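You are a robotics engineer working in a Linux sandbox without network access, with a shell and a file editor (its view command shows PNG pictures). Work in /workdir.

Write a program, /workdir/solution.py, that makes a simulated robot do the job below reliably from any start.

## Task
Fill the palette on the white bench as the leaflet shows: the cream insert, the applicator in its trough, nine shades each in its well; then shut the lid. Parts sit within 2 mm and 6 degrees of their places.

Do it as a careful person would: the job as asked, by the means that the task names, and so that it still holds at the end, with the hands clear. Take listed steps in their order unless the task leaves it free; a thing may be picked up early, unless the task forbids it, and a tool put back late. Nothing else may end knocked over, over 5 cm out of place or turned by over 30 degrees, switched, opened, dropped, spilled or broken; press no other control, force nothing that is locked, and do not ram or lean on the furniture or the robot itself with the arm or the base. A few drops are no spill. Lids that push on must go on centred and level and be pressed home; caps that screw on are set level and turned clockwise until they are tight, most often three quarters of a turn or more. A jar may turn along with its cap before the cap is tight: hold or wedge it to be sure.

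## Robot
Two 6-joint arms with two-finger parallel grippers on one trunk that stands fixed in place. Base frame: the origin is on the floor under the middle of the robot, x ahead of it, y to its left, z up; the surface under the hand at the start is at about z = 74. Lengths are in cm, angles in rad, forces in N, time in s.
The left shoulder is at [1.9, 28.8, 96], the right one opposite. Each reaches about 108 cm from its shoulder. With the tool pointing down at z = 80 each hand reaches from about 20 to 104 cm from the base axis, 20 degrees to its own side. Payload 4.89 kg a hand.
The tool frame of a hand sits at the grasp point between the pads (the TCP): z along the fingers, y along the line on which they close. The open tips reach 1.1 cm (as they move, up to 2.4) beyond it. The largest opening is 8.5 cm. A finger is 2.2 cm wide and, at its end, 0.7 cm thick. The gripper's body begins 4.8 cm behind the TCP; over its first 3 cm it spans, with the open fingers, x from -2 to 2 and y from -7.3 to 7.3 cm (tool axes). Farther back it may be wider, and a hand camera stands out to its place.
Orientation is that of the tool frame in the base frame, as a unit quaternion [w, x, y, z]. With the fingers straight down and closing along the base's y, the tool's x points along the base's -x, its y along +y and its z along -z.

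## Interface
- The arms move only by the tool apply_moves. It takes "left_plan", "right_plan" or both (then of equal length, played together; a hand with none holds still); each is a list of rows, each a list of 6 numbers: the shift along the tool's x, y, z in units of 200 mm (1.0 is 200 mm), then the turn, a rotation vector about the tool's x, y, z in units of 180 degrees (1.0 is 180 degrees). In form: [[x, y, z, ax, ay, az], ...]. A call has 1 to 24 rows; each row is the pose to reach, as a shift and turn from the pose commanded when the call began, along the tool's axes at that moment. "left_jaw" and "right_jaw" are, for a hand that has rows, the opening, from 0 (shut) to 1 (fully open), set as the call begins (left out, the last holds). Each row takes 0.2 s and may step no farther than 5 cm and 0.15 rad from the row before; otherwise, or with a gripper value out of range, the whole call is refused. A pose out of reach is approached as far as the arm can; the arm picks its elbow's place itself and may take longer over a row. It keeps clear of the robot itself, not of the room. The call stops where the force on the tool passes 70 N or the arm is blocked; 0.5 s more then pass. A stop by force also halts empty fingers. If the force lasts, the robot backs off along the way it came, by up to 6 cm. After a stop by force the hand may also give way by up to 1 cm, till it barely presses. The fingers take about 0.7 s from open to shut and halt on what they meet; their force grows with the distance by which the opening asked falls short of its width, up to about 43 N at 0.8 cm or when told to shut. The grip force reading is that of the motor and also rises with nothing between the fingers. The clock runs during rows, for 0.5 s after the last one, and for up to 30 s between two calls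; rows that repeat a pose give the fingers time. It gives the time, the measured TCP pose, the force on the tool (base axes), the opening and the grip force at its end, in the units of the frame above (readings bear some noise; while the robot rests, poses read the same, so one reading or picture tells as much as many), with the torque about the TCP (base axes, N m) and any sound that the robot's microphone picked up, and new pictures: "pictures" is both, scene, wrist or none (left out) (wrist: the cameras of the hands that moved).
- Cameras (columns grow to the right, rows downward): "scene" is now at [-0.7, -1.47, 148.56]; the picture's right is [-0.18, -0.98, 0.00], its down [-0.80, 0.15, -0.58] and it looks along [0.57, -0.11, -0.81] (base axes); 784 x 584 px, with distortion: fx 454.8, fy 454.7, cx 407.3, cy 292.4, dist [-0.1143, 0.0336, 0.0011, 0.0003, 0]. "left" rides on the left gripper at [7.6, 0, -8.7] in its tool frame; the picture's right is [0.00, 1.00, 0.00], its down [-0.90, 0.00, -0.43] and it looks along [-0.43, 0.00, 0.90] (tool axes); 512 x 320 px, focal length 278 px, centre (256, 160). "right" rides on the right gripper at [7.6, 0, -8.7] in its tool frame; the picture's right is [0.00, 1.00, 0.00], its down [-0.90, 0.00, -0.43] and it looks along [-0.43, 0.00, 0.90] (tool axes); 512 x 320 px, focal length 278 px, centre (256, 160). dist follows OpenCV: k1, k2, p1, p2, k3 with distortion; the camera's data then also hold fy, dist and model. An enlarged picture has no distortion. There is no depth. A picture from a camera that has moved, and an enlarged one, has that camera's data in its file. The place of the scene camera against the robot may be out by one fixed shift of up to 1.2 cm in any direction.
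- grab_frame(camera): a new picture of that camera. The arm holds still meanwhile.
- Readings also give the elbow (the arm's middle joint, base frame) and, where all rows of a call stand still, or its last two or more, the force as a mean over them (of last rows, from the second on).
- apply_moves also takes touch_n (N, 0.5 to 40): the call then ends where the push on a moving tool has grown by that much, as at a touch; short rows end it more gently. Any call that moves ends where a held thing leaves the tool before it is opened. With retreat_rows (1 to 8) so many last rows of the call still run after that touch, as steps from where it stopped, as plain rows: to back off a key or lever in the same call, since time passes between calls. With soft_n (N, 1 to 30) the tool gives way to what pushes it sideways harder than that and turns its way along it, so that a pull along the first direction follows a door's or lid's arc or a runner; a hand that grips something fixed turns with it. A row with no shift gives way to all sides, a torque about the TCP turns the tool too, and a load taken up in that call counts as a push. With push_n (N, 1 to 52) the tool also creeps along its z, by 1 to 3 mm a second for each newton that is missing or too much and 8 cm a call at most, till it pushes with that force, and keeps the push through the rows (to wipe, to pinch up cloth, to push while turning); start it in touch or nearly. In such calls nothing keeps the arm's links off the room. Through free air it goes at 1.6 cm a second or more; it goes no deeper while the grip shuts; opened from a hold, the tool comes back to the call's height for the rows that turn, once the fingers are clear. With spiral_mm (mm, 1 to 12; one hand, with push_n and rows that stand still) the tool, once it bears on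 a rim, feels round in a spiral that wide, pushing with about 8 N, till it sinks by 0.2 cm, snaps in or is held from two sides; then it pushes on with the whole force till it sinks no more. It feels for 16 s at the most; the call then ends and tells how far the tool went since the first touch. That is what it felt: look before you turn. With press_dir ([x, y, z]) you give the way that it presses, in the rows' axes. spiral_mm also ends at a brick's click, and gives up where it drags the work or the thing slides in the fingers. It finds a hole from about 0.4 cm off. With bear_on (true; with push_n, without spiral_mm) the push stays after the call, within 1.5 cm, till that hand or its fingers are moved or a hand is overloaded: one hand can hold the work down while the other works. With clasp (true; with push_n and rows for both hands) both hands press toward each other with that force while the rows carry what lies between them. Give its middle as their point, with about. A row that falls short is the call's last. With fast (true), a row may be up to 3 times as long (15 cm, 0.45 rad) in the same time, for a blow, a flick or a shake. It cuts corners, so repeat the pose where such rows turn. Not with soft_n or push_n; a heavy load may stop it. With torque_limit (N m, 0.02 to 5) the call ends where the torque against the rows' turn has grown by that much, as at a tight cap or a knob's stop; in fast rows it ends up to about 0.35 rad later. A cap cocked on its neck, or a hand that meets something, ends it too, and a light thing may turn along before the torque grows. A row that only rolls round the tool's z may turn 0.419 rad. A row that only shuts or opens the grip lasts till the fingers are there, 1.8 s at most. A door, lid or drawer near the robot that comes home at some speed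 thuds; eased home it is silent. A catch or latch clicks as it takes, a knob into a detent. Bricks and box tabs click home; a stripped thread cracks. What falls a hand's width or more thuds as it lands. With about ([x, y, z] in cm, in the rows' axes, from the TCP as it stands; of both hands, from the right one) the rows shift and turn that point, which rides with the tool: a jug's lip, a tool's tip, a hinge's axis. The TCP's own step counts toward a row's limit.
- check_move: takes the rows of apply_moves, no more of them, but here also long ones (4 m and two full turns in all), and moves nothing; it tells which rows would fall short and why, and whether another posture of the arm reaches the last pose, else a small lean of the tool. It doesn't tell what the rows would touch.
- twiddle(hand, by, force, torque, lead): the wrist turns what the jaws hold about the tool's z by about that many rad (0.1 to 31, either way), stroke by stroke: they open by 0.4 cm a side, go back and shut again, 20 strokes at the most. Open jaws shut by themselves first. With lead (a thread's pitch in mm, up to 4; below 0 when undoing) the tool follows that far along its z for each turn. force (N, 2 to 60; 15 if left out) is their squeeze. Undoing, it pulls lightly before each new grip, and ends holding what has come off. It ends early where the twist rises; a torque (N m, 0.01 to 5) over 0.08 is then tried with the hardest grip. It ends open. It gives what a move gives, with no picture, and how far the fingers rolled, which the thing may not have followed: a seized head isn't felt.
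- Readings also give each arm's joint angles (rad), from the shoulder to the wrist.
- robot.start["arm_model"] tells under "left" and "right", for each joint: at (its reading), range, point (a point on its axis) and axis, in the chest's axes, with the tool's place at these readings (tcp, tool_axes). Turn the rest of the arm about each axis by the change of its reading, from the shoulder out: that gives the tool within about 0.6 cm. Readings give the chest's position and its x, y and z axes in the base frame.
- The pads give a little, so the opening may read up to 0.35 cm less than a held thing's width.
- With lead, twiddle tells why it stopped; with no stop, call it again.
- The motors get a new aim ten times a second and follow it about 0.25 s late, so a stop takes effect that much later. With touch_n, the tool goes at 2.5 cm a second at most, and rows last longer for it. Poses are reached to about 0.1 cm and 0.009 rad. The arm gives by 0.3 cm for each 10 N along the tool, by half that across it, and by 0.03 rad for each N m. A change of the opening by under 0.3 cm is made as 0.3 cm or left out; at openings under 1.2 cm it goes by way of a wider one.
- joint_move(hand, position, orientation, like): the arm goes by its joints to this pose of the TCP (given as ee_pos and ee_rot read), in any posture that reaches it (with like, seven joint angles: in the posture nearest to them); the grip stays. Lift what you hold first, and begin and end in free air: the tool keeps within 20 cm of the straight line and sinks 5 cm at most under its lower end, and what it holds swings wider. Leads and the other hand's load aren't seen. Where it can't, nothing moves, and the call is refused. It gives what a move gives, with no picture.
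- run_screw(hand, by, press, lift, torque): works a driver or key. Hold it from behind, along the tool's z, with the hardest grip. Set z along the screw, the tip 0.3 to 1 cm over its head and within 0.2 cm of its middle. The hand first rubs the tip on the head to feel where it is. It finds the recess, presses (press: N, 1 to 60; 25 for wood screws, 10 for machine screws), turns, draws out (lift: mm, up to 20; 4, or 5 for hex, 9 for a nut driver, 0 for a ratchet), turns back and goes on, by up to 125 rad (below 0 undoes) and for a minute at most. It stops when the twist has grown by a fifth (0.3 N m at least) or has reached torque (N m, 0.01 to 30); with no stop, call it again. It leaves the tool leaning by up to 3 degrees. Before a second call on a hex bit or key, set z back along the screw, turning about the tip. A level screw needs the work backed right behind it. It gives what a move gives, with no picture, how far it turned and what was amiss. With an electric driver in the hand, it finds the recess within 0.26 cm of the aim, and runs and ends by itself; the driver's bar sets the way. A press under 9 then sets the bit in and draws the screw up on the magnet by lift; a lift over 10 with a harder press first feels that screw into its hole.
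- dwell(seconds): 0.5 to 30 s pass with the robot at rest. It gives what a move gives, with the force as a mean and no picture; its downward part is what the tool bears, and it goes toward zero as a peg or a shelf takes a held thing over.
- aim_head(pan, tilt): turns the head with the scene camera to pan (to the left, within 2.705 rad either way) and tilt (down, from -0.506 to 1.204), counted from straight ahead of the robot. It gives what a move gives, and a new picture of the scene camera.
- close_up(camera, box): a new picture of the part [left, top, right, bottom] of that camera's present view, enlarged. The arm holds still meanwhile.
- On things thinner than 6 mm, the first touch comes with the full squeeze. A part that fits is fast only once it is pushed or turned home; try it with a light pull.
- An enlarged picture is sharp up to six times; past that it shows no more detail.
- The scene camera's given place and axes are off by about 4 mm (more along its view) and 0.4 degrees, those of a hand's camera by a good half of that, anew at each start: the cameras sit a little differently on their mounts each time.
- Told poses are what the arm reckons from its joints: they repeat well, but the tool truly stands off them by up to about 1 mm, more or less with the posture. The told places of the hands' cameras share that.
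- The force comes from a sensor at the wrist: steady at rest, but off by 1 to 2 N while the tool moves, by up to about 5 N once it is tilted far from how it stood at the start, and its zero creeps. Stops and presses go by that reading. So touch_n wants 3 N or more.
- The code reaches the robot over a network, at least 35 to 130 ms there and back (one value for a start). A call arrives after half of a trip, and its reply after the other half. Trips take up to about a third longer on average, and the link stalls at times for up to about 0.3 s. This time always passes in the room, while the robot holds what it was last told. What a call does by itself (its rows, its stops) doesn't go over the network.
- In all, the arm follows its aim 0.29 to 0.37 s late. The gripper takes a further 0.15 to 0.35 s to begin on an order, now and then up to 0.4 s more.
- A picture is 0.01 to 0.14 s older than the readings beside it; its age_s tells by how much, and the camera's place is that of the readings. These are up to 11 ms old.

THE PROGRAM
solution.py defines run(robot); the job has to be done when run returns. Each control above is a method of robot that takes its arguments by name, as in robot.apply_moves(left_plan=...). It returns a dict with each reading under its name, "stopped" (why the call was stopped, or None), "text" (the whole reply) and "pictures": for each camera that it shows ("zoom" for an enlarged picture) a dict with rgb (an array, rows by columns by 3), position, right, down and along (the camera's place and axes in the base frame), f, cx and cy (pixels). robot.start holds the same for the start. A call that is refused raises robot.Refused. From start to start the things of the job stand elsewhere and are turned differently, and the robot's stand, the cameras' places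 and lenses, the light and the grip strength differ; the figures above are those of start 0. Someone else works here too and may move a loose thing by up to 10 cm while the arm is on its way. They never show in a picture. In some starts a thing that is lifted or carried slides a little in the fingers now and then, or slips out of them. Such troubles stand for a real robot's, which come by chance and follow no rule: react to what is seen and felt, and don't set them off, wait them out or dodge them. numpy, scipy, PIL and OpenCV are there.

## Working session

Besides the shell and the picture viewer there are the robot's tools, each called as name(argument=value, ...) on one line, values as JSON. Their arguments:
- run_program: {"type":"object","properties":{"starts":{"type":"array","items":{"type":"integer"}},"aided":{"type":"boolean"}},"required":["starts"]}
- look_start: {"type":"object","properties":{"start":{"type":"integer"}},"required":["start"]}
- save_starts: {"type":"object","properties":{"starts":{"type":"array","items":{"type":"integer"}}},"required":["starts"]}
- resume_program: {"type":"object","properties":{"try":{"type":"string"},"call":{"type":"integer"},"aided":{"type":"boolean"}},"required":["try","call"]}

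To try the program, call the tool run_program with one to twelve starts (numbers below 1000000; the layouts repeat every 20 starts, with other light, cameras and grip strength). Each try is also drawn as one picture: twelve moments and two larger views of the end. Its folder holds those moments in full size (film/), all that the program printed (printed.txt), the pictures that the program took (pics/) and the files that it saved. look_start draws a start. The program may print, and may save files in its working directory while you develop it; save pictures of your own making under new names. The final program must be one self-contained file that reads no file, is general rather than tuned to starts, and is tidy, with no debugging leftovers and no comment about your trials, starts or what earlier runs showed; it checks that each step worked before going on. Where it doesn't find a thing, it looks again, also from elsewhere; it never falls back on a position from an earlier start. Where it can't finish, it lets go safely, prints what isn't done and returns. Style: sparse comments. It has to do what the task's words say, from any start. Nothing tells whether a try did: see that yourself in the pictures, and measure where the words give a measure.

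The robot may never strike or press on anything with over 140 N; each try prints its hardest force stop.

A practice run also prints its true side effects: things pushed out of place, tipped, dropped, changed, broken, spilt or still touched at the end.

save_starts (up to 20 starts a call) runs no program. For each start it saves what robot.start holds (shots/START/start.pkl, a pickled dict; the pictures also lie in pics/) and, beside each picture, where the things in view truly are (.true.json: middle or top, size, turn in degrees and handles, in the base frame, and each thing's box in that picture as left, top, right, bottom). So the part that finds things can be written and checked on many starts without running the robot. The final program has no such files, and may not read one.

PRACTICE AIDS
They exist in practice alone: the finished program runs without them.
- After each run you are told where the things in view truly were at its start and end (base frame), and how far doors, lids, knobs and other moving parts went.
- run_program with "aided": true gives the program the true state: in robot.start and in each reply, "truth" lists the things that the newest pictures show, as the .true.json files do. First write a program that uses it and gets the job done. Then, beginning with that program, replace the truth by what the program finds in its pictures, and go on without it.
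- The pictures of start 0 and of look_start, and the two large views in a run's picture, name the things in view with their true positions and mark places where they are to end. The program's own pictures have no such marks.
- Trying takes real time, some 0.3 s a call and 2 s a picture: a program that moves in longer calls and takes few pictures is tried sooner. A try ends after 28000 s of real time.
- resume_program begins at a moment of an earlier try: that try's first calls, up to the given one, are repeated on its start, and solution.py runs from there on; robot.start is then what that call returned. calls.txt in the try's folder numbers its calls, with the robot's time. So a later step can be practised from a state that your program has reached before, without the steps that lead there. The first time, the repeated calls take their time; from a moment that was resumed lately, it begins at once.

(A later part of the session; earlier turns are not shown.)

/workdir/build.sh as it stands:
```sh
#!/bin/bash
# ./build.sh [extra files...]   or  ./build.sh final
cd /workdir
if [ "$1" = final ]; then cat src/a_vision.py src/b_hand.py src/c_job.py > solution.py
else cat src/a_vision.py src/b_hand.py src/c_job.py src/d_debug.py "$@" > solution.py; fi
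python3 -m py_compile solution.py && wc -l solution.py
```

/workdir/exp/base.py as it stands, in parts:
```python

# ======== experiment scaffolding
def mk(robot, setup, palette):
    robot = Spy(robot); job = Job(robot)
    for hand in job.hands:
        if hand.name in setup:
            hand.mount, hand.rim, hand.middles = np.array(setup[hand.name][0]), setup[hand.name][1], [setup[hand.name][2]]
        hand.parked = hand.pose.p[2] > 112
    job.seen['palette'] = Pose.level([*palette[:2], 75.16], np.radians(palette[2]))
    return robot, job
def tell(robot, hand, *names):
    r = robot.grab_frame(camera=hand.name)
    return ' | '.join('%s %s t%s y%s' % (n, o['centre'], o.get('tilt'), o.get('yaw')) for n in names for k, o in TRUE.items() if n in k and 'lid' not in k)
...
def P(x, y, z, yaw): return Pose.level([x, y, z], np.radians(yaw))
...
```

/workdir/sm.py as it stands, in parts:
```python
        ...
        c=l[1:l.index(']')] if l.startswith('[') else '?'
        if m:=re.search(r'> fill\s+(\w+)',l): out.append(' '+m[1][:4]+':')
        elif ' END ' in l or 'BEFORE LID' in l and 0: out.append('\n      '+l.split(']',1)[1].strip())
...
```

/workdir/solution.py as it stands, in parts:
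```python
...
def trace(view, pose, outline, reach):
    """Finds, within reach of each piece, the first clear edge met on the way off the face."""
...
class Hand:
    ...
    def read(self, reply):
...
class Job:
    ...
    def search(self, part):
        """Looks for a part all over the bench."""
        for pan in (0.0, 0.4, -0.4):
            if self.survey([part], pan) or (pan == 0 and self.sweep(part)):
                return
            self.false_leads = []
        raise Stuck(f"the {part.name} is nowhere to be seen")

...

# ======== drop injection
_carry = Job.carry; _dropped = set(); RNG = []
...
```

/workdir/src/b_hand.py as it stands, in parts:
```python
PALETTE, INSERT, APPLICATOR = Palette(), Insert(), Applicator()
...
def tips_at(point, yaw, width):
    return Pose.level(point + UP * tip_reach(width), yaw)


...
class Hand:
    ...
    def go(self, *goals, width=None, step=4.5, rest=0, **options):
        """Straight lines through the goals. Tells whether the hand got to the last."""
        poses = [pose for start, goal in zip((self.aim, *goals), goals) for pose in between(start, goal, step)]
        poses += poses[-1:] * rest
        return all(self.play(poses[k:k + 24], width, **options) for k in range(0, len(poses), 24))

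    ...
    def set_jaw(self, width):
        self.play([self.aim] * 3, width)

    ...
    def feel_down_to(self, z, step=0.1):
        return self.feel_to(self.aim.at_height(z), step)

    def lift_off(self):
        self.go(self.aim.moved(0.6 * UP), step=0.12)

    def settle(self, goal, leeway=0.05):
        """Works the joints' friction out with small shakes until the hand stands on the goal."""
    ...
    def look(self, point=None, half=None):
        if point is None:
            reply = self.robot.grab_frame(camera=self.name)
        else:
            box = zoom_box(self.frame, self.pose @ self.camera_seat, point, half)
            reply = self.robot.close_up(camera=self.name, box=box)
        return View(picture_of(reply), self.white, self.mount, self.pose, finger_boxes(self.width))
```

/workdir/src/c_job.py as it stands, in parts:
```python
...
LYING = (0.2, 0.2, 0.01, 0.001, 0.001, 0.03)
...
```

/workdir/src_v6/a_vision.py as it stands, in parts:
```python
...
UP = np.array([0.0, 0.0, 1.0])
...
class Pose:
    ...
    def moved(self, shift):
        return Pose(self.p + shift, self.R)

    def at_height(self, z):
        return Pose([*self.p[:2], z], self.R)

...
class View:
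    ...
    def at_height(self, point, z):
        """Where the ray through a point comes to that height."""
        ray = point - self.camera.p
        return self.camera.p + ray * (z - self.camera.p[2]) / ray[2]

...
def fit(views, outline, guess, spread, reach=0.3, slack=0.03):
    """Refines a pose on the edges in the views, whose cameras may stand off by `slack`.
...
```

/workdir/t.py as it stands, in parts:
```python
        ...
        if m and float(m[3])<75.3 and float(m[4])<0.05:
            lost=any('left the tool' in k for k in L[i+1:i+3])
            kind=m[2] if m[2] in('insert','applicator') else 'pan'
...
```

run_program(starts=[100,101,102,103,104,105,106,107,108,109,110,116], aided=true)

```text
start 100: the program ran to its end; ended at 194 s after 106 calls; force stops 0; side effects: none; picture: runs/047_start100/film.png
truly, at the start (base frame, cm): papaya palette middle [48.0, -8.4, 74.6], turned -127.0 degrees; nine well insert middle [59.8, -35.2, 75.4], turned -90.0 degrees; square ivory matte pan middle [42.1, 27.3, 75.5], turned -85.0 degrees; round peach metallic pan middle [50.4, -35.1, 75.5], turned -90.0 degrees; square lemon shimmer pan middle [44.5, -28.3, 75.5], turned -90.0 degrees; square pink metallic pan middle [49.2, 14.2, 75.5], turned -85.0 degrees; round coral red matte pan middle [42.7, 20.5, 75.5], turned -85.0 degrees; square marigold satin pan middle [44.4, -41.9, 75.5], turned -90.0 degrees; square lilac matte pan middle [48.1, 27.8, 75.5], turned -85.0 degrees; round berry glitter pan middle [50.5, -28.3, 75.5], turned -90.0 degrees; round cocoa satin pan middle [43.2, 13.8, 75.5], turned -85.0 degrees; sponge applicator middle [58.3, 21.8, 75.6], turned -175.0 degrees; square fern shimmer pan middle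 [48.7, 21.0, 75.5], turned -85.0 degrees; left eyeshadow tray middle [52.2, 21.3, 74.8], turned -85.0 degrees; square lagoon matte pan middle [50.4, -41.9, 75.5], turned -90.0 degrees; papaya palette lid middle [58.4, -16.1, 79.7], turned to 140.0 degrees (shut 0.0, open 140.0)
truly, at the end (base frame, cm): papaya palette middle [48.0, -8.4, 74.6], turned -127.0 degrees; nine well insert middle [48.8, -8.9, 74.9], turned -126.0 degrees; square ivory matte pan middle [42.1, 27.3, 75.5], turned -85.0 degrees; round peach metallic pan middle [50.7, -34.8, 75.5], turned -89.0 degrees; square lemon shimmer pan middle [44.5, -28.3, 75.5], turned -90.0 degrees; square pink metallic pan middle [49.2, 14.2, 75.5], turned -85.0 degrees; round coral red matte pan middle [42.7, 20.5, 75.5], turned -85.0 degrees; square marigold satin pan middle [44.4, -41.9, 75.5], turned -90.0 degrees; square lilac matte pan middle [48.1, 27.8, 75.5], turned -85.0 degrees; round berry glitter pan middle [51.4, -27.0, 75.1], turned -82.0 degrees; round cocoa satin pan middle [43.2, 13.8, 75.5], turned -85.0 degrees; sponge applicator middle [58.3, 21.8, 75.6], turned -175.0 degrees; square lagoon matte pan middle [50.4, -41.9, 75.5], turned -90.0 degrees; right eyeshadow tray middle [54.0, -35.1, 74.6], turned -90.0 degrees; round cobalt metallic pan middle [44.4, -35.1, 75.5], turned -90.0 degrees
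truly, parts that move: papaya palette lid turns from 0 (shut) to 140 (open) degrees: 140 at the start, 140 to 140 on the way, 140 at the end
Stopped: test over. Not done: applicator, ivory, peach, lemon, pink, coral, marigold, lilac, berry, cocoa, lid.

start 101: the program ran to its end; ended at 211 s after 107 calls; force stops 0; side effects: none; picture: runs/047_start101/film.png
truly, at the start (base frame, cm): papaya palette middle [42.5, -9.0, 74.6], turned -174.0 degrees; nine well insert middle [56.2, -34.4, 75.4], turned -86.0 degrees; square ivory matte pan middle [44.3, 30.7, 75.5], turned -95.0 degrees; round peach metallic pan middle [46.8, -35.0, 75.5], turned -86.0 degrees; square lemon shimmer pan middle [40.4, -28.6, 75.5], turned -86.0 degrees; square pink metallic pan middle [49.2, 16.7, 75.5], turned -95.0 degrees; round coral red matte pan middle [43.8, 23.9, 75.5], turned -95.0 degrees; square marigold satin pan middle [41.3, -42.2, 75.5], turned -86.0 degrees; square lilac matte pan middle [50.3, 30.2, 75.5], turned -95.0 degrees; round berry glitter pan middle [46.4, -28.2, 75.5], turned -86.0 degrees; round cocoa satin pan middle [43.2, 17.2, 75.5], turned -95.0 degrees; sponge applicator middle [59.4, 22.7, 75.6], turned 175.0 degrees; square lagoon matte pan middle [47.2, -41.8, 75.5], turned -86.0 degrees; right eyeshadow tray middle [50.4, -34.7, 74.6], turned -86.0 degrees; leaflet middle [81.2, -17.5, 87.3], turned -98.0 degrees; round cobalt metallic pan middle [40.8, -35.4, 75.5], turned -86.0 degrees
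truly, at the end (base frame, cm): papaya palette middle [42.5, -9.0, 74.6], turned -174.0 degrees; nine well insert middle [42.6, -10.0, 74.9], turned 96.0 degrees; square ivory matte pan middle [44.3, 30.7, 75.5], turned -95.0 degrees; round peach metallic pan middle [46.2, -35.2, 75.5], turned -86.0 degrees; square lemon shimmer pan middle [39.8, -28.8, 75.5], turned -86.0 degrees; square pink metallic pan middle [49.2, 16.7, 75.5], turned -95.0 degrees; round coral red matte pan middle [43.8, 23.9, 75.5], turned -95.0 degrees; square marigold satin pan middle [40.7, -42.4, 75.5], turned -86.0 degrees; square lilac matte pan middle [50.3, 30.2, 75.5], turned -95.0 degrees; round berry glitter pan middle [45.8, -28.5, 75.5], turned -86.0 degrees; round cocoa satin pan middle [43.2, 17.2, 75.5], turned -95.0 degrees; sponge applicator middle [59.4, 22.7, 75.6], turned 175.0 degrees; square lagoon matte pan middle [46.7, -42.0, 75.5], turned -86.0 degrees; right eyeshadow tray middle [49.9, -35.0, 74.6], turned -86.0 degrees; round cobalt metallic pan middle [40.2, -35.6, 75.5], turned -86.0 degrees; papaya palette lid middle [43.8, -21.8, 79.7], turned to 140.0 degrees (shut 0.0, open 140.0)
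truly, parts that move: papaya palette lid turns from 0 (shut) to 140 (open) degrees: 140 at the start, 140 to 140 on the way, 140 at the end
Stopped: test over. Not done: applicator, ivory, peach, lemon, pink, coral, marigold, lilac, berry, cocoa, lid.

start 102: the program ran to its end; ended at 367 s after 186 calls; force stops 0; side effects: none; picture: runs/047_start102/film.png
truly, at the start (base frame, cm): papaya palette middle [70.0, -5.7, 74.6], turned -154.0 degrees; nine well insert middle [73.2, -32.1, 75.4], turned -83.0 degrees; square ivory matte pan middle [56.4, 29.0, 75.5], turned -83.0 degrees; round peach metallic pan middle [63.8, -33.3, 75.5], turned -83.0 degrees; square lemon shimmer pan middle [57.0, -27.3, 75.5], turned -83.0 degrees; square pink metallic pan middle [64.1, 16.2, 75.5], turned -83.0 degrees; round coral red matte pan middle [57.3, 22.2, 75.5], turned -83.0 degrees; square marigold satin pan middle [58.7, -40.8, 75.5], turned -83.0 degrees; square lilac matte pan middle [62.4, 29.7, 75.5], turned -83.0 degrees; round berry glitter pan middle [63.0, -26.5, 75.5], turned -83.0 degrees; round cocoa satin pan middle [58.1, 15.5, 75.5], turned -83.0 degrees; sponge applicator middle [72.8, 24.1, 75.6], turned -173.0 degrees; square fern shimmer pan middle [63.2, 23.0, 75.5], turned -83.0 degrees; left eyeshadow tray middle [66.8, 23.4, 74.8], turned -83.0 degrees; square lagoon matte pan middle [64.7, -40.0, 75.5], turned -83.0 degrees; round cobalt metallic pan middle [57.9, -34.0, 75.5], turned -83.0 degrees
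truly, at the end (base frame, cm): papaya palette middle [70.0, -5.4, 74.6], turned -154.0 degrees; nine well insert middle [70.5, -6.3, 74.9], turned -63.0 degrees; square ivory matte pan middle [56.4, 29.0, 75.5], turned -83.0 degrees; round peach metallic pan middle [63.8, -33.3, 75.5], turned -83.0 degrees; square lemon shimmer pan middle [57.0, -27.3, 75.5], turned -83.0 degrees; square pink metallic pan middle [64.1, 16.2, 75.5], turned -83.0 degrees; round coral red matte pan middle [57.3, 22.2, 75.5], turned -83.0 degrees; square marigold satin pan middle [58.7, -40.8, 75.5], turned -83.0 degrees; square lilac matte pan middle [62.4, 29.7, 75.5], turned -83.0 degrees; round berry glitter pan middle [63.0, -26.5, 75.5], turned -83.0 degrees; round cocoa satin pan middle [58.1, 15.5, 75.5], turned -83.0 degrees; sponge applicator middle [72.8, 24.1, 75.6], turned -173.0 degrees; square lagoon matte pan middle [64.7, -40.0, 75.5], turned -83.0 degrees; round cobalt metallic pan middle [57.9, -34.0, 75.5], turned -83.0 degrees; right eyeshadow tray middle [67.4, -32.8, 74.6], turned -83.0 degrees
truly, parts that move: papaya palette lid turns from 0 (shut) to 140 (open) degrees: 140 at the start, 140 to 140 on the way, 140 at the end
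Stopped: test over. Not done: applicator, ivory, peach, lemon, pink, coral, marigold, lilac, berry, cocoa, lid.

start 103: the program ran to its end; ended at 196 s after 112 calls; force stops 0; side effects: none; picture: runs/047_start103/film.png
truly, at the start (base frame, cm): papaya palette middle [50.3, -0.7, 74.6], turned -12.0 degrees; nine well insert middle [59.7, -25.4, 75.4], turned -91.0 degrees; square ivory matte pan middle [46.8, 33.6, 75.5], turned -81.0 degrees; round peach metallic pan middle [50.3, -25.3, 75.5], turned -91.0 degrees; square lemon shimmer pan middle [44.4, -18.4, 75.5], turned -91.0 degrees; square pink metallic pan middle [54.7, 21.1, 75.5], turned -81.0 degrees; round coral red matte pan middle [47.8, 26.9, 75.5], turned -81.0 degrees; square marigold satin pan middle [44.3, -32.0, 75.5], turned -91.0 degrees; square lilac matte pan middle [52.7, 34.5, 75.5], turned -81.0 degrees; round berry glitter pan middle [50.4, -18.5, 75.5], turned -91.0 degrees; round cocoa satin pan middle [48.8, 20.2, 75.5], turned -81.0 degrees; sponge applicator middle [63.3, 29.2, 75.6], turned -171.0 degrees; right eyeshadow tray middle [53.9, -25.3, 74.6], turned -91.0 degrees; square lagoon matte pan middle [50.3, -32.1, 75.5], turned -91.0 degrees; round cobalt metallic pan middle [44.3, -25.2, 75.5], turned -91.0 degrees; papaya palette lid middle [52.9, 12.0, 79.7], turned to 140.0 degrees (shut 0.0, open 140.0)
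truly, at the end (base frame, cm): papaya palette middle [50.3, -0.7, 74.6], turned -12.0 degrees; nine well insert middle [50.5, 0.3, 74.9], turned -102.0 degrees; square ivory matte pan middle [46.8, 33.6, 75.5], turned -81.0 degrees; round peach metallic pan middle [50.3, -25.3, 75.5], turned -91.0 degrees; square lemon shimmer pan middle [44.4, -18.4, 75.5], turned -91.0 degrees; square pink metallic pan middle [54.7, 21.1, 75.5], turned -81.0 degrees; round coral red matte pan middle [47.8, 26.9, 75.5], turned -81.0 degrees; square marigold satin pan middle [44.3, -32.0, 75.5], turned -91.0 degrees; square lilac matte pan middle [52.7, 34.5, 75.5], turned -81.0 degrees; round berry glitter pan middle [50.4, -18.5, 75.5], turned -91.0 degrees; round cocoa satin pan middle [48.8, 20.2, 75.5], turned -81.0 degrees; sponge applicator middle [63.3, 29.2, 75.6], turned -171.0 degrees; square lagoon matte pan middle [50.3, -32.1, 75.5], turned -91.0 degrees; square fern shimmer pan middle [53.7, 27.8, 75.5], turned -81.0 degrees; left eyeshadow tray middle [57.3, 28.3, 74.8], turned -81.0 degrees; right eyeshadow tray middle [53.9, -25.3, 74.6], turned -91.0 degrees
truly, parts that move: papaya palette lid turns from 0 (shut) to 140 (open) degrees: 140 at the start, 140 to 140 on the way, 140 at the end
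Stopped: test over. Not done: applicator, ivory, peach, lemon, pink, coral, marigold, lilac, berry, cocoa, lid.

start 104: the program ran to its end; ended at 148 s after 87 calls; force stops 0; side effects: none; picture: runs/047_start104/film.png
truly, at the start (base frame, cm): papaya palette middle [47.7, -8.8, 74.6], turned -90.0 degrees; nine well insert middle [62.4, -33.0, 75.4], turned -81.0 degrees; square ivory matte pan middle [43.3, 24.1, 75.5], turned -79.0 degrees; round peach metallic pan middle [53.1, -34.5, 75.5], turned -81.0 degrees; square lemon shimmer pan middle [46.1, -28.8, 75.5], turned -81.0 degrees; square pink metallic pan middle [51.8, 11.9, 75.5], turned -79.0 degrees; round coral red matte pan middle [44.6, 17.5, 75.5], turned -79.0 degrees; square marigold satin pan middle [48.3, -42.2, 75.5], turned -81.0 degrees; square lilac matte pan middle [49.2, 25.3, 75.5], turned -79.0 degrees; round berry glitter pan middle [52.0, -27.8, 75.5], turned -81.0 degrees; round cocoa satin pan middle [45.9, 10.8, 75.5], turned -79.0 degrees; sponge applicator middle [60.0, 20.5, 75.6], turned -169.0 degrees; papaya palette lid middle [60.6, -8.9, 79.7], turned to 140.0 degrees (shut 0.0, open 140.0); left eyeshadow tray middle [54.0, 19.3, 74.8], turned -79.0 degrees; square fern shimmer pan middle [50.5, 18.6, 75.5], turned -79.0 degrees; square lagoon matte pan middle [54.2, -41.2, 75.5], turned -81.0 degrees
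truly, at the end (base frame, cm): papaya palette middle [47.7, -8.8, 74.6], turned -90.0 degrees; nine well insert middle [48.7, -8.8, 74.9], turned -90.0 degrees; square ivory matte pan middle [43.3, 24.1, 75.5], turned -79.0 degrees; round peach metallic pan middle [53.1, -34.5, 75.5], turned -81.0 degrees; square lemon shimmer pan middle [46.1, -28.8, 75.5], turned -81.0 degrees; square pink metallic pan middle [51.8, 11.9, 75.5], turned -79.0 degrees; round coral red matte pan middle [44.6, 17.5, 75.5], turned -79.0 degrees; square marigold satin pan middle [48.3, -42.2, 75.5], turned -81.0 degrees; square lilac matte pan middle [49.2, 25.3, 75.5], turned -79.0 degrees; round berry glitter pan middle [52.0, -27.8, 75.5], turned -81.0 degrees; round cocoa satin pan middle [45.9, 10.8, 75.5], turned -79.0 degrees; sponge applicator middle [60.0, 20.5, 75.6], turned -169.0 degrees; square lagoon matte pan middle [54.2, -41.2, 75.5], turned -81.0 degrees; round cobalt metallic pan middle [47.2, -35.5, 75.5], turned -81.0 degrees; right eyeshadow tray middle [56.7, -33.9, 74.6], turned -81.0 degrees
truly, parts that move: papaya palette lid turns from 0 (shut) to 140 (open) degrees: 140 at the start, 140 to 140 on the way, 140 at the end
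Stopped: test over. Not done: applicator, ivory, peach, lemon, pink, coral, marigold, lilac, berry, cocoa, lid.

start 105: the program ran to its end; ended at 173 s after 92 calls; force stops 0; side effects: none; picture: runs/047_start105/film.png
truly, at the start (base frame, cm): papaya palette middle [65.7, -12.9, 74.6], turned 71.0 degrees; nine well insert middle [66.3, -40.0, 75.4], turned -99.0 degrees; square ivory matte pan middle [50.5, 22.4, 75.5], turned -95.0 degrees; round peach metallic pan middle [57.0, -38.6, 75.5], turned -99.0 degrees; square lemon shimmer pan middle [52.1, -31.0, 75.5], turned -99.0 degrees; square pink metallic pan middle [55.3, 8.3, 75.5], turned -95.0 degrees; round coral red matte pan middle [49.9, 15.6, 75.5], turned -95.0 degrees; square marigold satin pan middle [50.1, -44.4, 75.5], turned -99.0 degrees; square lilac matte pan middle [56.4, 21.9, 75.5], turned -95.0 degrees; round berry glitter pan middle [58.0, -31.9, 75.5], turned -99.0 degrees; round cocoa satin pan middle [49.4, 8.8, 75.5], turned -95.0 degrees; sponge applicator middle [65.5, 14.3, 75.6], turned 175.0 degrees; square lagoon matte pan middle [56.0, -45.3, 75.5], turned -99.0 degrees; right eyeshadow tray middle [60.6, -39.1, 74.6], turned -99.0 degrees; round cobalt metallic pan middle [51.1, -37.7, 75.5], turned -99.0 degrees; square fern shimmer pan middle [55.9, 15.1, 75.5], turned -95.0 degrees
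truly, at the end (base frame, cm): papaya palette middle [65.7, -12.9, 74.6], turned 71.0 degrees; nine well insert middle [64.7, -12.6, 74.9], turned 161.0 degrees; square ivory matte pan middle [50.5, 22.4, 75.5], turned -95.0 degrees; round peach metallic pan middle [57.0, -38.6, 75.5], turned -99.0 degrees; square lemon shimmer pan middle [52.1, -31.0, 75.5], turned -99.0 degrees; square pink metallic pan middle [55.3, 8.3, 75.5], turned -95.0 degrees; round coral red matte pan middle [49.9, 15.6, 75.5], turned -95.0 degrees; square marigold satin pan middle [50.1, -44.4, 75.5], turned -99.0 degrees; square lilac matte pan middle [56.4, 21.9, 75.5], turned -95.0 degrees; round berry glitter pan middle [58.0, -31.9, 75.5], turned -99.0 degrees; round cocoa satin pan middle [49.4, 8.8, 75.5], turned -95.0 degrees; sponge applicator middle [65.5, 14.3, 75.6], turned 175.0 degrees; square lagoon matte pan middle [56.0, -45.3, 75.5], turned -99.0 degrees; round cobalt metallic pan middle [51.1, -37.7, 75.5], turned -99.0 degrees; right eyeshadow tray middle [60.6, -39.1, 74.6], turned -99.0 degrees
truly, parts that move: papaya palette lid turns from 0 (shut) to 140 (open) degrees: 140 at the start, 140 to 140 on the way, 140 at the end
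Stopped: test over. Not done: applicator, ivory, peach, lemon, pink, coral, marigold, lilac, berry, cocoa, lid.

start 106: the program ran to its end; ended at 161 s after 93 calls; force stops 0; side effects: none; picture: runs/047_start106/film.png
truly, at the start (base frame, cm): papaya palette middle [50.5, -3.1, 74.6], turned -86.0 degrees; nine well insert middle [54.8, -32.5, 75.4], turned -85.0 degrees; square ivory matte pan middle [39.5, 29.2, 75.5], turned -89.0 degrees; round peach metallic pan middle [45.4, -33.3, 75.5], turned -85.0 degrees; square lemon shimmer pan middle [38.8, -27.1, 75.5], turned -85.0 degrees; square pink metallic pan middle [45.7, 15.7, 75.5], turned -89.0 degrees; round coral red matte pan middle [39.6, 22.4, 75.5], turned -89.0 degrees; square marigold satin pan middle [40.0, -40.6, 75.5], turned -85.0 degrees; square lilac matte pan middle [45.5, 29.3, 75.5], turned -89.0 degrees; round berry glitter pan middle [44.8, -26.6, 75.5], turned -85.0 degrees; round cocoa satin pan middle [39.7, 15.6, 75.5], turned -89.0 degrees; sponge applicator middle [55.3, 22.6, 75.6], turned -179.0 degrees; papaya palette lid middle [63.4, -2.2, 79.7], turned to 140.0 degrees (shut 0.0, open 140.0); square fern shimmer pan middle [45.6, 22.5, 75.5], turned -89.0 degrees; left eyeshadow tray middle [49.2, 22.5, 74.8], turned -89.0 degrees; square lagoon matte pan middle [46.0, -40.1, 75.5], turned -85.0 degrees
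truly, at the end (base frame, cm): papaya palette middle [50.5, -3.1, 74.6], turned -86.0 degrees; nine well insert middle [51.5, -3.1, 74.9], turned -86.0 degrees; square ivory matte pan middle [39.5, 29.2, 75.5], turned -89.0 degrees; round peach metallic pan middle [45.4, -33.2, 75.5], turned -85.0 degrees; square lemon shimmer pan middle [38.8, -26.9, 75.5], turned -85.0 degrees; square pink metallic pan middle [45.7, 15.7, 75.5], turned -89.0 degrees; round coral red matte pan middle [39.6, 22.4, 75.5], turned -89.0 degrees; square marigold satin pan middle [40.0, -40.5, 75.5], turned -85.0 degrees; square lilac matte pan middle [45.5, 29.3, 75.5], turned -89.0 degrees; round berry glitter pan middle [44.8, -26.4, 75.5], turned -85.0 degrees; round cocoa satin pan middle [39.7, 15.6, 75.5], turned -89.0 degrees; sponge applicator middle [55.3, 22.6, 75.6], turned -179.0 degrees; square lagoon matte pan middle [46.0, -40.0, 75.5], turned -85.0 degrees; right eyeshadow tray middle [49.0, -32.9, 74.6], turned -85.0 degrees; round cobalt metallic pan middle [39.4, -33.7, 75.5], turned -85.0 degrees
truly, parts that move: papaya palette lid turns from 0 (shut) to 140 (open) degrees: 140 at the start, 140 to 140 on the way, 140 at the end
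Stopped: test over. Not done: applicator, ivory, peach, lemon, pink, coral, marigold, lilac, berry, cocoa, lid.

start 107: the program ran to its end; ended at 89 s after 48 calls; force stops 0; side effects: none; picture: runs/047_start107/film.png
truly, at the start (base frame, cm): papaya palette middle [58.0, -12.7, 74.6], turned 60.0 degrees; nine well insert middle [62.5, -41.8, 75.4], turned -102.0 degrees; square ivory matte pan middle [48.1, 26.9, 75.5], turned -104.0 degrees; round peach metallic pan middle [53.3, -39.8, 75.5], turned -102.0 degrees; square lemon shimmer pan middle [48.9, -31.9, 75.5], turned -102.0 degrees; square pink metallic pan middle [50.6, 12.2, 75.5], turned -104.0 degrees; round coral red matte pan middle [46.4, 20.3, 75.5], turned -104.0 degrees; square marigold satin pan middle [46.0, -45.2, 75.5], turned -102.0 degrees; square lilac matte pan middle [53.9, 25.4, 75.5], turned -104.0 degrees; round berry glitter pan middle [54.7, -33.2, 75.5], turned -102.0 degrees; round cocoa satin pan middle [44.8, 13.7, 75.5], turned -104.0 degrees; sponge applicator middle [61.7, 16.5, 75.6], turned 166.0 degrees; round cobalt metallic pan middle [47.4, -38.5, 75.5], turned -102.0 degrees; square lagoon matte pan middle [51.8, -46.4, 75.5], turned -102.0 degrees; right eyeshadow tray middle [56.8, -40.6, 74.6], turned -102.0 degrees; papaya palette lid middle [46.8, -6.2, 79.7], turned to 140.0 degrees (shut 0.0, open 140.0)
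truly, at the end (base frame, cm): papaya palette middle [58.0, -12.7, 74.6], turned 60.0 degrees; nine well insert middle [57.1, -12.2, 74.9], turned 150.0 degrees; square ivory matte pan middle [48.1, 26.9, 75.5], turned -104.0 degrees; round peach metallic pan middle [53.3, -39.8, 75.5], turned -102.0 degrees; square lemon shimmer pan middle [48.9, -31.9, 75.5], turned -102.0 degrees; square pink metallic pan middle [50.6, 12.2, 75.5], turned -104.0 degrees; round coral red matte pan middle [46.4, 20.3, 75.5], turned -104.0 degrees; square marigold satin pan middle [46.0, -45.2, 75.5], turned -102.0 degrees; square lilac matte pan middle [53.9, 25.4, 75.5], turned -104.0 degrees; round berry glitter pan middle [54.7, -33.2, 75.5], turned -102.0 degrees; round cocoa satin pan middle [44.8, 13.7, 75.5], turned -104.0 degrees; sponge applicator middle [61.7, 16.5, 75.6], turned 166.0 degrees; square lagoon matte pan middle [51.8, -46.4, 75.5], turned -102.0 degrees; round cobalt metallic pan middle [47.4, -38.5, 75.5], turned -102.0 degrees; right eyeshadow tray middle [56.8, -40.6, 74.6], turned -102.0 degrees
truly, parts that move: papaya palette lid turns from 0 (shut) to 140 (open) degrees: 140 at the start, 140 to 140 on the way, 140 at the end
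Stopped: test over. Not done: applicator, ivory, peach, lemon, pink, coral, marigold, lilac, berry, cocoa, lid.

start 108: the program ran to its end; ended at 197 s after 112 calls; force stops 0; side effects: none; picture: runs/047_start108/film.png
truly, at the start (base frame, cm): papaya palette middle [67.5, 3.3, 74.6], turned -116.0 degrees; nine well insert middle [73.6, -25.1, 75.4], turned -90.0 degrees; square ivory matte pan middle [55.1, 38.5, 75.5], turned -96.0 degrees; round peach metallic pan middle [64.2, -25.1, 75.5], turned -90.0 degrees; square lemon shimmer pan middle [58.2, -18.3, 75.5], turned -90.0 degrees; square pink metallic pan middle [59.7, 24.3, 75.5], turned -96.0 degrees; round coral red matte pan middle [54.4, 31.7, 75.5], turned -96.0 degrees; square marigold satin pan middle [58.3, -31.9, 75.5], turned -90.0 degrees; square lilac matte pan middle [61.1, 37.9, 75.5], turned -96.0 degrees; round berry glitter pan middle [64.2, -18.3, 75.5], turned -90.0 degrees; round cocoa satin pan middle [53.7, 25.0, 75.5], turned -96.0 degrees; sponge applicator middle [70.0, 30.1, 75.6], turned 174.0 degrees; square lagoon matte pan middle [64.3, -31.9, 75.5], turned -90.0 degrees; round cobalt metallic pan middle [58.2, -25.1, 75.5], turned -90.0 degrees; right eyeshadow tray middle [67.8, -25.1, 74.6], turned -90.0 degrees; square fern shimmer pan middle [60.4, 31.1, 75.5], turned -96.0 degrees
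truly, at the end (base frame, cm): papaya palette middle [67.5, 3.2, 74.6], turned -116.0 degrees; nine well insert middle [68.5, 2.8, 74.9], turned -116.0 degrees; square ivory matte pan middle [55.1, 38.5, 75.5], turned -96.0 degrees; round peach metallic pan middle [64.2, -25.1, 75.5], turned -90.0 degrees; square lemon shimmer pan middle [58.2, -18.3, 75.5], turned -90.0 degrees; square pink metallic pan middle [59.7, 24.3, 75.5], turned -96.0 degrees; round coral red matte pan middle [54.4, 31.7, 75.5], turned -96.0 degrees; square marigold satin pan middle [58.3, -31.9, 75.5], turned -90.0 degrees; square lilac matte pan middle [61.1, 37.9, 75.5], turned -96.0 degrees; round berry glitter pan middle [64.2, -18.3, 75.5], turned -90.0 degrees; round cocoa satin pan middle [53.7, 25.0, 75.5], turned -96.0 degrees; sponge applicator middle [70.0, 30.1, 75.6], turned 174.0 degrees; square fern shimmer pan middle [60.4, 31.1, 75.5], turned -96.0 degrees; square lagoon matte pan middle [64.3, -31.9, 75.5], turned -90.0 degrees; left eyeshadow tray middle [64.0, 30.7, 74.8], turned -96.0 degrees; round cobalt metallic pan middle [58.2, -25.1, 75.5], turned -90.0 degrees
truly, parts that move: papaya palette lid turns from 0 (shut) to 140 (open) degrees: 140 at the start, 140 to 140 on the way, 140 at the end
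Stopped: test over. Not done: applicator, ivory, peach, lemon, pink, coral, marigold, lilac, berry, cocoa, lid.

start 109: the program ran to its end; ended at 182 s after 96 calls; force stops 0; side effects: none; picture: runs/047_start109/film.png
truly, at the start (base frame, cm): papaya palette middle [52.7, -10.1, 74.6], turned -13.0 degrees; nine well insert middle [62.1, -35.3, 75.4], turned -92.0 degrees; square ivory matte pan middle [45.5, 22.1, 75.5], turned -88.0 degrees; round peach metallic pan middle [52.7, -35.0, 75.5], turned -92.0 degrees; square lemon shimmer pan middle [46.9, -28.1, 75.5], turned -92.0 degrees; square pink metallic pan middle [52.0, 8.8, 75.5], turned -88.0 degrees; round coral red matte pan middle [45.7, 15.3, 75.5], turned -88.0 degrees; square marigold satin pan middle [46.5, -41.7, 75.5], turned -92.0 degrees; square lilac matte pan middle [51.5, 22.4, 75.5], turned -88.0 degrees; round berry glitter pan middle [52.9, -28.2, 75.5], turned -92.0 degrees; round cocoa satin pan middle [46.0, 8.5, 75.5], turned -88.0 degrees; sponge applicator middle [61.4, 15.9, 75.6], turned -178.0 degrees; papaya palette lid middle [55.5, 2.5, 79.7], turned to 140.0 degrees (shut 0.0, open 140.0); square fern shimmer pan middle [51.7, 15.6, 75.5], turned -88.0 degrees; left eyeshadow tray middle [55.3, 15.7, 74.8], turned -88.0 degrees; square lagoon matte pan middle [52.5, -41.8, 75.5], turned -92.0 degrees
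truly, at the end (base frame, cm): papaya palette middle [52.7, -10.1, 74.6], turned -13.0 degrees; nine well insert middle [52.9, -9.1, 74.9], turned 167.0 degrees; square ivory matte pan middle [45.5, 22.1, 75.5], turned -88.0 degrees; round peach metallic pan middle [52.7, -35.0, 75.5], turned -92.0 degrees; square lemon shimmer pan middle [46.9, -28.1, 75.5], turned -92.0 degrees; square pink metallic pan middle [52.0, 8.8, 75.5], turned -88.0 degrees; round coral red matte pan middle [45.7, 15.3, 75.5], turned -88.0 degrees; square marigold satin pan middle [46.5, -41.7, 75.5], turned -92.0 degrees; square lilac matte pan middle [51.5, 22.4, 75.5], turned -88.0 degrees; round berry glitter pan middle [52.9, -28.2, 75.5], turned -92.0 degrees; round cocoa satin pan middle [46.0, 8.5, 75.5], turned -88.0 degrees; sponge applicator middle [61.4, 15.9, 75.6], turned -178.0 degrees; square lagoon matte pan middle [52.5, -41.8, 75.5], turned -92.0 degrees; round cobalt metallic pan middle [46.7, -34.9, 75.5], turned -92.0 degrees; right eyeshadow tray middle [56.3, -35.1, 74.6], turned -92.0 degrees
truly, parts that move: papaya palette lid turns from 0 (shut) to 140 (open) degrees: 140 at the start, 140 to 140 on the way, 140 at the end
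Stopped: test over. Not done: applicator, ivory, peach, lemon, pink, coral, marigold, lilac, berry, cocoa, lid.

start 110: the program ran to its end; ended at 159 s after 93 calls; force stops 0; side effects: none; picture: runs/047_start110/film.png
truly, at the start (base frame, cm): papaya palette middle [59.5, 4.8, 74.6], turned 111.0 degrees; nine well insert middle [62.9, -27.6, 75.4], turned -89.0 degrees; square ivory matte pan middle [46.6, 41.1, 75.5], turned -95.0 degrees; round peach metallic pan middle [53.5, -27.8, 75.5], turned -89.0 degrees; square lemon shimmer pan middle [47.4, -21.1, 75.5], turned -89.0 degrees; square pink metallic pan middle [51.3, 27.0, 75.5], turned -95.0 degrees; round coral red matte pan middle [46.0, 34.3, 75.5], turned -95.0 degrees; square marigold satin pan middle [47.6, -34.7, 75.5], turned -89.0 degrees; square lilac matte pan middle [52.6, 40.5, 75.5], turned -95.0 degrees; round berry glitter pan middle [53.4, -21.0, 75.5], turned -89.0 degrees; round cocoa satin pan middle [45.3, 27.5, 75.5], turned -95.0 degrees; sponge applicator middle [61.6, 32.8, 75.6], turned 175.0 degrees; right eyeshadow tray middle [57.1, -27.7, 74.6], turned -89.0 degrees; round cobalt metallic pan middle [47.5, -27.9, 75.5], turned -89.0 degrees; square lagoon matte pan middle [53.6, -34.6, 75.5], turned -89.0 degrees; papaya palette lid middle [47.4, 0.2, 79.7], turned to 140.0 degrees (shut 0.0, open 140.0)
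truly, at the end (base frame, cm): papaya palette middle [59.6, 4.8, 74.6], turned 111.0 degrees; nine well insert middle [58.6, 4.4, 74.9], turned 21.0 degrees; square ivory matte pan middle [46.6, 41.1, 75.5], turned -95.0 degrees; round peach metallic pan middle [53.5, -27.8, 75.5], turned -89.0 degrees; square lemon shimmer pan middle [47.4, -21.1, 75.5], turned -89.0 degrees; square pink metallic pan middle [51.3, 27.0, 75.5], turned -95.0 degrees; round coral red matte pan middle [46.0, 34.3, 75.5], turned -95.0 degrees; square marigold satin pan middle [47.6, -34.7, 75.5], turned -89.0 degrees; square lilac matte pan middle [52.6, 40.5, 75.5], turned -95.0 degrees; round berry glitter pan middle [53.4, -21.0, 75.5], turned -89.0 degrees; round cocoa satin pan middle [45.3, 27.5, 75.5], turned -95.0 degrees; sponge applicator middle [61.6, 32.8, 75.6], turned 175.0 degrees; square lagoon matte pan middle [53.6, -34.6, 75.5], turned -89.0 degrees; square fern shimmer pan middle [51.9, 33.7, 75.5], turned -95.0 degrees; left eyeshadow tray middle [55.5, 33.4, 74.8], turned -95.0 degrees; round cobalt metallic pan middle [47.5, -27.9, 75.5], turned -89.0 degrees
truly, parts that move: papaya palette lid turns from 0 (shut) to 140 (open) degrees: 140 at the start, 140 to 140 on the way, 140 at the end
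Stopped: test over. Not done: applicator, ivory, peach, lemon, pink, coral, marigold, lilac, berry, cocoa, lid.

start 116: the program ran to its end; ended at 491 s after 250 calls; force stops 1, the hardest at 70 N; side effects: none; picture: runs/047_start116/film.png
truly, at the start (base frame, cm): papaya palette middle [52.6, 2.5, 74.6], turned -166.0 degrees; nine well insert middle [60.0, -27.8, 75.4], turned -83.0 degrees; square ivory matte pan middle [48.9, 40.9, 75.5], turned -100.0 degrees; round peach metallic pan middle [50.7, -28.9, 75.5], turned -83.0 degrees; square lemon shimmer pan middle [43.9, -22.9, 75.5], turned -83.0 degrees; square pink metallic pan middle [52.6, 26.5, 75.5], turned -100.0 degrees; round coral red matte pan middle [47.8, 34.2, 75.5], turned -100.0 degrees; square marigold satin pan middle [45.5, -36.4, 75.5], turned -83.0 degrees; square lilac matte pan middle [54.9, 39.9, 75.5], turned -100.0 degrees; round berry glitter pan middle [49.9, -22.2, 75.5], turned -83.0 degrees; round cocoa satin pan middle [46.7, 27.5, 75.5], turned -100.0 degrees; sponge applicator middle [63.3, 31.6, 75.6], turned 170.0 degrees; left eyeshadow tray middle [57.3, 32.6, 74.8], turned -100.0 degrees; square fern shimmer pan middle [53.7, 33.2, 75.5], turned -100.0 degrees; square lagoon matte pan middle [51.5, -35.7, 75.5], turned -83.0 degrees; right eyeshadow tray middle [54.2, -28.5, 74.6], turned -83.0 degrees
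truly, at the end (base frame, cm): papaya palette middle [52.6, 2.5, 74.6], turned -166.0 degrees; nine well insert middle [52.9, 1.4, 74.9], turned -75.0 degrees; square ivory matte pan middle [48.9, 40.9, 75.5], turned -100.0 degrees; round peach metallic pan middle [52.3, -27.7, 74.6], turned -84.0 degrees; square lemon shimmer pan middle [43.4, -23.1, 75.5], turned -84.0 degrees; square pink metallic pan middle [52.6, 26.5, 75.5], turned -100.0 degrees; round coral red matte pan middle [47.8, 34.2, 75.5], turned -100.0 degrees; square marigold satin pan middle [44.9, -36.6, 75.5], turned -84.0 degrees; square lilac matte pan middle [54.9, 39.9, 75.5], turned -100.0 degrees; round berry glitter pan middle [49.3, -22.4, 75.5], turned -83.0 degrees; round cocoa satin pan middle [46.7, 27.5, 75.5], turned -100.0 degrees; sponge applicator middle [63.3, 31.6, 75.6], turned 170.0 degrees; square lagoon matte pan middle [50.9, -35.9, 75.5], turned -84.0 degrees; square fern shimmer pan middle [53.7, 33.2, 75.5], turned -100.0 degrees; left eyeshadow tray middle [57.3, 32.6, 74.8], turned -100.0 degrees; round cobalt metallic pan middle [44.2, -29.8, 75.5], turned -83.0 degrees
truly, parts that move: papaya palette lid turns from 0 (shut) to 140 (open) degrees: 140 at the start, 140 to 140 on the way, 140 at the end
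Stopped: test over. Not done: applicator, ivory, peach, lemon, pink, coral, marigold, lilac, berry, cocoa, lid.
```

```bash
cd /workdir && python3 sm.py 047 | grep -v '^   ' | sed -E 's/(G!){4,}/G!+/g'; grep -h "take" runs/047_*/trace.txt | awk '$7+0>3 || 1' | grep -v "lift -\?0\." | cut -c1-120
```

```text
047_start100 l inse:g<z75.8 t0 15.4,15.8 @41>[LOST@56]G!g+ OVER:+
047_start101 l inse:g<z75.4 t0 -12.7,26.1 @41>g[LOST@59]g+ OVER:+
047_start102 l inse:g<z75.3 t4 4.4,1.2 @42>G!g-[LOST@108]G!G![LOST@138]G!g+ OVER:+
047_start103 lll inse:g<z75.1 t5 11.1,-17.1 @52>g+ OVER:+
047_start104 l inse:g<z75.3 t8 21.6,12.2 @40>g+ OVER:+
047_start105 l inse:g<z75.2 t5 -15.1,-5.1 @42>g+ OVER:+
047_start106 l inse:g<z75.2 t7 25.8,2. @41>g+ OVER:+
047_start107  inse:g<z74.9 t0 0.,1. @37>+
047_start108 l inse:g<z75.4 t3 21.6,16. @40>g[LOST@60]g+ OVER:+
047_start109  inse:g<z75.4 t1 4.6,-6.1 @37>g+ OVER:+
047_start110 l inse:g<z75.2 t11 -7.1,1.2 @41>g+ OVER:+
047_start116 l inse:g<z75.4 t0 2.6,30.2 @41>g[LOST@59][LOST@75]G!g[LOST@93][LOST@109]g[LOST@111]{stopped in row 1 (right hand): the for@127}G!G!g-G!g+ OVER:+
[71]   take insert 4.08 21.30 lift -1.50 <52.43 -28.94 77.74 y55.2 t0.154>
[36]   take insert 4.03 17.30 lift 1.30 <56.19 -34.42 77.19 y93.3 t0.000>
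[57]   take insert 4.00 17.40 lift 5.20 <57.72 -33.62 77.59 y114.0 t0.006>
[57]   take insert 3.67 9.90 lift 6.70 <66.75 -8.39 77.65 y26.5 t0.066>
[123]   take insert 3.75 1.20 lift 4.40 <70.51 -6.36 77.51 y-63.1 t0.047>
[47]   take insert 4.05 16.90 lift 2.90 <59.74 -25.47 77.25 y89.2 t0.003>
[57]   take insert 4.04 18.70 lift 1.20 <65.53 -28.99 77.15 y40.2 t0.076>
[56]   take insert 4.03 18.20 lift 2.30 <54.17 -28.26 77.22 y5.1 t0.126>
[57]   take insert 4.05 18.00 lift 3.10 <57.56 -27.43 77.55 y-65.1 t0.006>
[75]   take insert 3.67 0.00 lift 2.30 <57.55 -27.34 77.81 y-67.3 t0.000>
[91]   take insert 4.05 17.60 lift 4.80 <58.76 -30.56 77.58 y-67.7 t0.004>
[109]   take insert 4.05 19.60 lift 2.30 <57.23 -27.31 77.56 y-68.1 t0.006>
[127]   take insert 3.71 2.50 lift 5.10 <57.61 -27.27 77.80 y-68.2 t0.006>
[143]   take insert 3.88 17.50 lift 7.60 <58.98 -30.38 77.69 y-68.5 t0.008>
[199]   take insert 3.67 10.20 lift 6.60 <52.93 1.39 77.50 y14.1 t0.045>
```

```bash
cd /workdir && cat > exp/e12.py <<'E'
SET = dict(right=([-0.216, 0.188, 0.041, 0.002, 0, 0.003], 75.17, 0.0))
def experiment(robot):
    robot, job = mk(robot, SET, (52.6, 2.5, -166))
    hand = job.hands[1]; part = INSERT
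    job.seen['insert'] = P(40.43, -2.3, 74.33, 14.1)
    for name, up, widths in [('a', 0.02, [4.3, 3.97]), ('a', 0.07, [4.3, 3.97]), ('a', 0.13, [4.3, 3.97]), ('b', 0.02, [3.97]), ('b', 0.07, [3.97]), ('b', 0.13, [3.97]),
                             ('c', 0.02, [4.2, 3.87]), ('c', 0.07, [4.2, 3.87]), ('c', 0.13, [4.2, 3.87]), ('a', 0.02, [4.3, 3.97]), ('a', 0.07, [4.3, 3.97]), ('b', 0.02, [3.97]), ('b', 0.07, [3.97]), ('a', 0.18, [4.3, 3.97])]:
        pose = job.seen['insert']
        above = tips_at(pose.p + 1.5 * UP, pose.yaw, part.opening)
        hand.go(above.at_height(max(hand.aim.p[2], above.p[2])), above, width=part.opening, rest=1)
        near = hand.look(pose.p, 6.5)
        pose, share = fit([near], part.outline, pose, LYING, 0.6); job.seen['insert'] = pose
        goal = tips_at(np.array([*pose.p[:2], 74.0 + up]), pose.yaw, 4.05)
        hand.go(goal.moved(0.5 * UP), rest=1); hand.settle(goal, 0.02)
        out = '%s %.2f:' % (name, up)
        for w in widths:
            hand.set_jaw(w); out += ' | w %.2f g %.0f F %.1f tips %.2f%s' % (hand.width, hand.grip, hand.lift, hand.tips, ' STOP' if hand.stopped else '')
        z = hand.aim.p[2]
        hand.go(hand.aim.moved(1.5 * UP), step=0.6, rest=1)
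        if not hand.stopped: hand.go(hand.aim.moved([0, -6, 0]), hand.aim, step=3, rest=1)
        print(out, '|| w %.2f g %.0f' % (hand.width, hand.grip), 'LOST' if hand.stopped else '', tell(robot, hand, 'insert'))
        hand.feel_down_to(z); hand.set_jaw(part.opening); hand.lift_off()
E
./build.sh exp/base.py exp/e12.py
```

```text
1651 solution.py
```

resume_program(try="044_start116", call=52, aided=true)

```text
start 116: the program ran to its end; ended at 481 s after 236 calls; force stops 0; side effects: none; picture: runs/048_start116/film.png
truly, at the start (base frame, cm): papaya palette middle [52.6, 2.5, 74.6], turned -166.0 degrees; nine well insert middle [60.0, -27.8, 75.4], turned -83.0 degrees; square ivory matte pan middle [48.9, 40.9, 75.5], turned -100.0 degrees; round peach metallic pan middle [50.7, -28.9, 75.5], turned -83.0 degrees; square lemon shimmer pan middle [43.9, -22.9, 75.5], turned -83.0 degrees; square pink metallic pan middle [52.6, 26.5, 75.5], turned -100.0 degrees; round coral red matte pan middle [47.8, 34.2, 75.5], turned -100.0 degrees; square marigold satin pan middle [45.5, -36.4, 75.5], turned -83.0 degrees; square lilac matte pan middle [54.9, 39.9, 75.5], turned -100.0 degrees; round berry glitter pan middle [49.9, -22.2, 75.5], turned -83.0 degrees; round cocoa satin pan middle [46.7, 27.5, 75.5], turned -100.0 degrees; sponge applicator middle [63.3, 31.6, 75.6], turned 170.0 degrees; left eyeshadow tray middle [57.3, 32.6, 74.8], turned -100.0 degrees; square fern shimmer pan middle [53.7, 33.2, 75.5], turned -100.0 degrees; square lagoon matte pan middle [51.5, -35.7, 75.5], turned -83.0 degrees; right eyeshadow tray middle [54.2, -28.5, 74.6], turned -83.0 degrees
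truly, at the end (base frame, cm): papaya palette middle [52.6, 2.5, 74.6], turned -166.0 degrees; nine well insert middle [40.6, -3.8, 74.1], turned 13.0 degrees; square ivory matte pan middle [48.9, 40.9, 75.5], turned -100.0 degrees; round peach metallic pan middle [50.7, -28.9, 75.5], turned -83.0 degrees; square lemon shimmer pan middle [43.9, -22.9, 75.5], turned -83.0 degrees; square pink metallic pan middle [52.6, 26.5, 75.5], turned -100.0 degrees; round coral red matte pan middle [47.8, 34.2, 75.5], turned -100.0 degrees; square marigold satin pan middle [45.5, -36.4, 75.5], turned -83.0 degrees; square lilac matte pan middle [54.9, 39.9, 75.5], turned -100.0 degrees; round cocoa satin pan middle [46.7, 27.5, 75.5], turned -100.0 degrees; sponge applicator middle [63.3, 31.6, 75.6], turned 170.0 degrees; papaya palette lid middle [55.8, -10.0, 79.7], turned to 140.0 degrees (shut 0.0, open 140.0); round cobalt metallic pan middle [44.7, -29.6, 75.5], turned -83.0 degrees; right eyeshadow tray middle [54.2, -28.5, 74.6], turned -83.0 degrees; square lagoon matte pan middle [51.5, -35.7, 75.5], turned -83.0 degrees; square fern shimmer pan middle [53.7, 33.2, 75.5], turned -100.0 degrees
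truly, parts that move: papaya palette lid turns from 0 (shut) to 140 (open) degrees: 140 at the start, 140 to 140 on the way, 140 at the end
a 0.02: | w 4.28 g 0 F 0.0 tips 74.06 | w 4.01 g 1 F 1.9 tips 74.11 || w 4.01 g 0  insert [40.4, -2.4, 74.1] t0 y14.0
a 0.07: | w 4.28 g 0 F 0.3 tips 74.10 | w 4.01 g 0 F 1.2 tips 74.09 || w 4.01 g 0  insert [40.4, -2.6, 74.1] t0 y14.0
a 0.13: | w 4.28 g 0 F -0.2 tips 74.17 | w 4.01 g 0 F 0.4 tips 74.15 || w 4.01 g 0  insert [40.4, -2.6, 74.1] t0 y14.0
b 0.02: | w 4.01 g 1 F 2.0 tips 74.08 || w 4.01 g 0  insert [40.4, -2.7, 74.1] t0 y14.0
b 0.07: | w 4.01 g 0 F 0.6 tips 74.09 || w 4.01 g 0  insert [40.5, -2.8, 74.1] t0 y14.0
b 0.13: | w 4.01 g 0 F 0.7 tips 74.13 || w 4.01 g 0  insert [40.5, -2.9, 74.1] t0 y14.0
c 0.02: | w 4.25 g 0 F -0.4 tips 74.06 | w 3.88 g 0 F 3.5 tips 74.28 STOP || w 3.88 g 0  insert [40.7, -3.7, 74.1] t0 y14.0
c 0.07: | w 4.32 g 3 F 11.2 tips 74.24 | w 3.91 g 4 F 12.6 tips 74.23 || w 3.84 g 0  insert [40.6, -3.3, 74.1] t0 y14.0
c 0.13: | w 4.25 g 0 F 0.2 tips 74.16 | w 3.88 g 1 F 2.7 tips 74.19 || w 3.84 g 0  insert [40.6, -3.4, 74.1] t0 y13.0
a 0.02: | w 4.35 g 0 F 0.0 tips 74.12 | w 3.94 g 0 F 1.5 tips 74.11 || w 3.94 g 0  insert [40.6, -3.5, 74.1] t0 y13.0
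a 0.07: | w 4.35 g 0 F 0.4 tips 74.09 | w 3.94 g 0 F 3.3 tips 74.09 || w 3.94 g 0  insert [40.6, -3.6, 74.1] t0 y13.0
b 0.02: | w 4.01 g 1 F 2.3 tips 74.10 || w 3.94 g 0  insert [40.6, -3.7, 74.1] t0 y13.0
b 0.07: | w 3.94 g 0 F 0.9 tips 74.10 || w 3.94 g 0  insert [40.6, -3.8, 74.1] t0 y13.0
a 0.18: | w 4.28 g 0 F -0.1 tips 74.24 | w 4.01 g 0 F 0.8 tips 74.22 || w 3.94 g 0  insert [40.6, -3.8, 74.1] t0 y13.0
```

```bash
cd /workdir && python3 - <<'E'
import glob,re,os,collections
rows=collections.OrderedDict()
for d in sorted(glob.glob('runs/*')):
    t=d+'/trace.txt'
    if not os.path.exists(t): continue
    s=open(d+'/solution.py').read()
    inj=[k for k in ('drop injection','experiment scaffolding','OFFSET','offset injection') if k in s]
    txt=open(t).read()
    fills=re.findall(r'> fill\s+(\w+)',txt)
    if inj or len(fills)<1: continue
    cur=None; lost=[]; slid=0
    for l in txt.splitlines():
        if m:=re.search(r'> fill\s+(\w+)',l): cur=m[1]
        if 'left the tool' in l: lost.append(cur[:4]+'@'+l[1:l.index(']')])
    r=d.split('/')[1][:3]
    rows.setdefault(r,[]).append((d.split('start')[-1],len(fills),lost))
for r,v in rows.items():
    print(r,len(v),'tries',sum(x[1] for x in v),'fills',' '.join('%s:%s'%(x[0],','.join(x[2])) for x in v if x[2]))
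E
```

```text
012 1 tries 7 fills 0:ivor@105,cora@273
013 3 tries 15 fills 
014 4 tries 31 fills 9:inse@35,inse@57,inse@110
015 2 tries 22 fills 
016 5 tries 39 fills 
021 5 tries 46 fills 11:inse@40
029 8 tries 79 fills 6:inse@38
033 10 tries 108 fills 
035 10 tries 110 fills 110:lila@410 113:pink@251,pink@320 114:inse@43,mari@301 115:inse@39 116:inse@38,mari@314 117:ivor@137 118:lemo@185 119:peac@163
036 8 tries 89 fills 117:inse@38
038 10 tries 110 fills 110:inse@39,inse@56,inse@74 117:ivor@124
```

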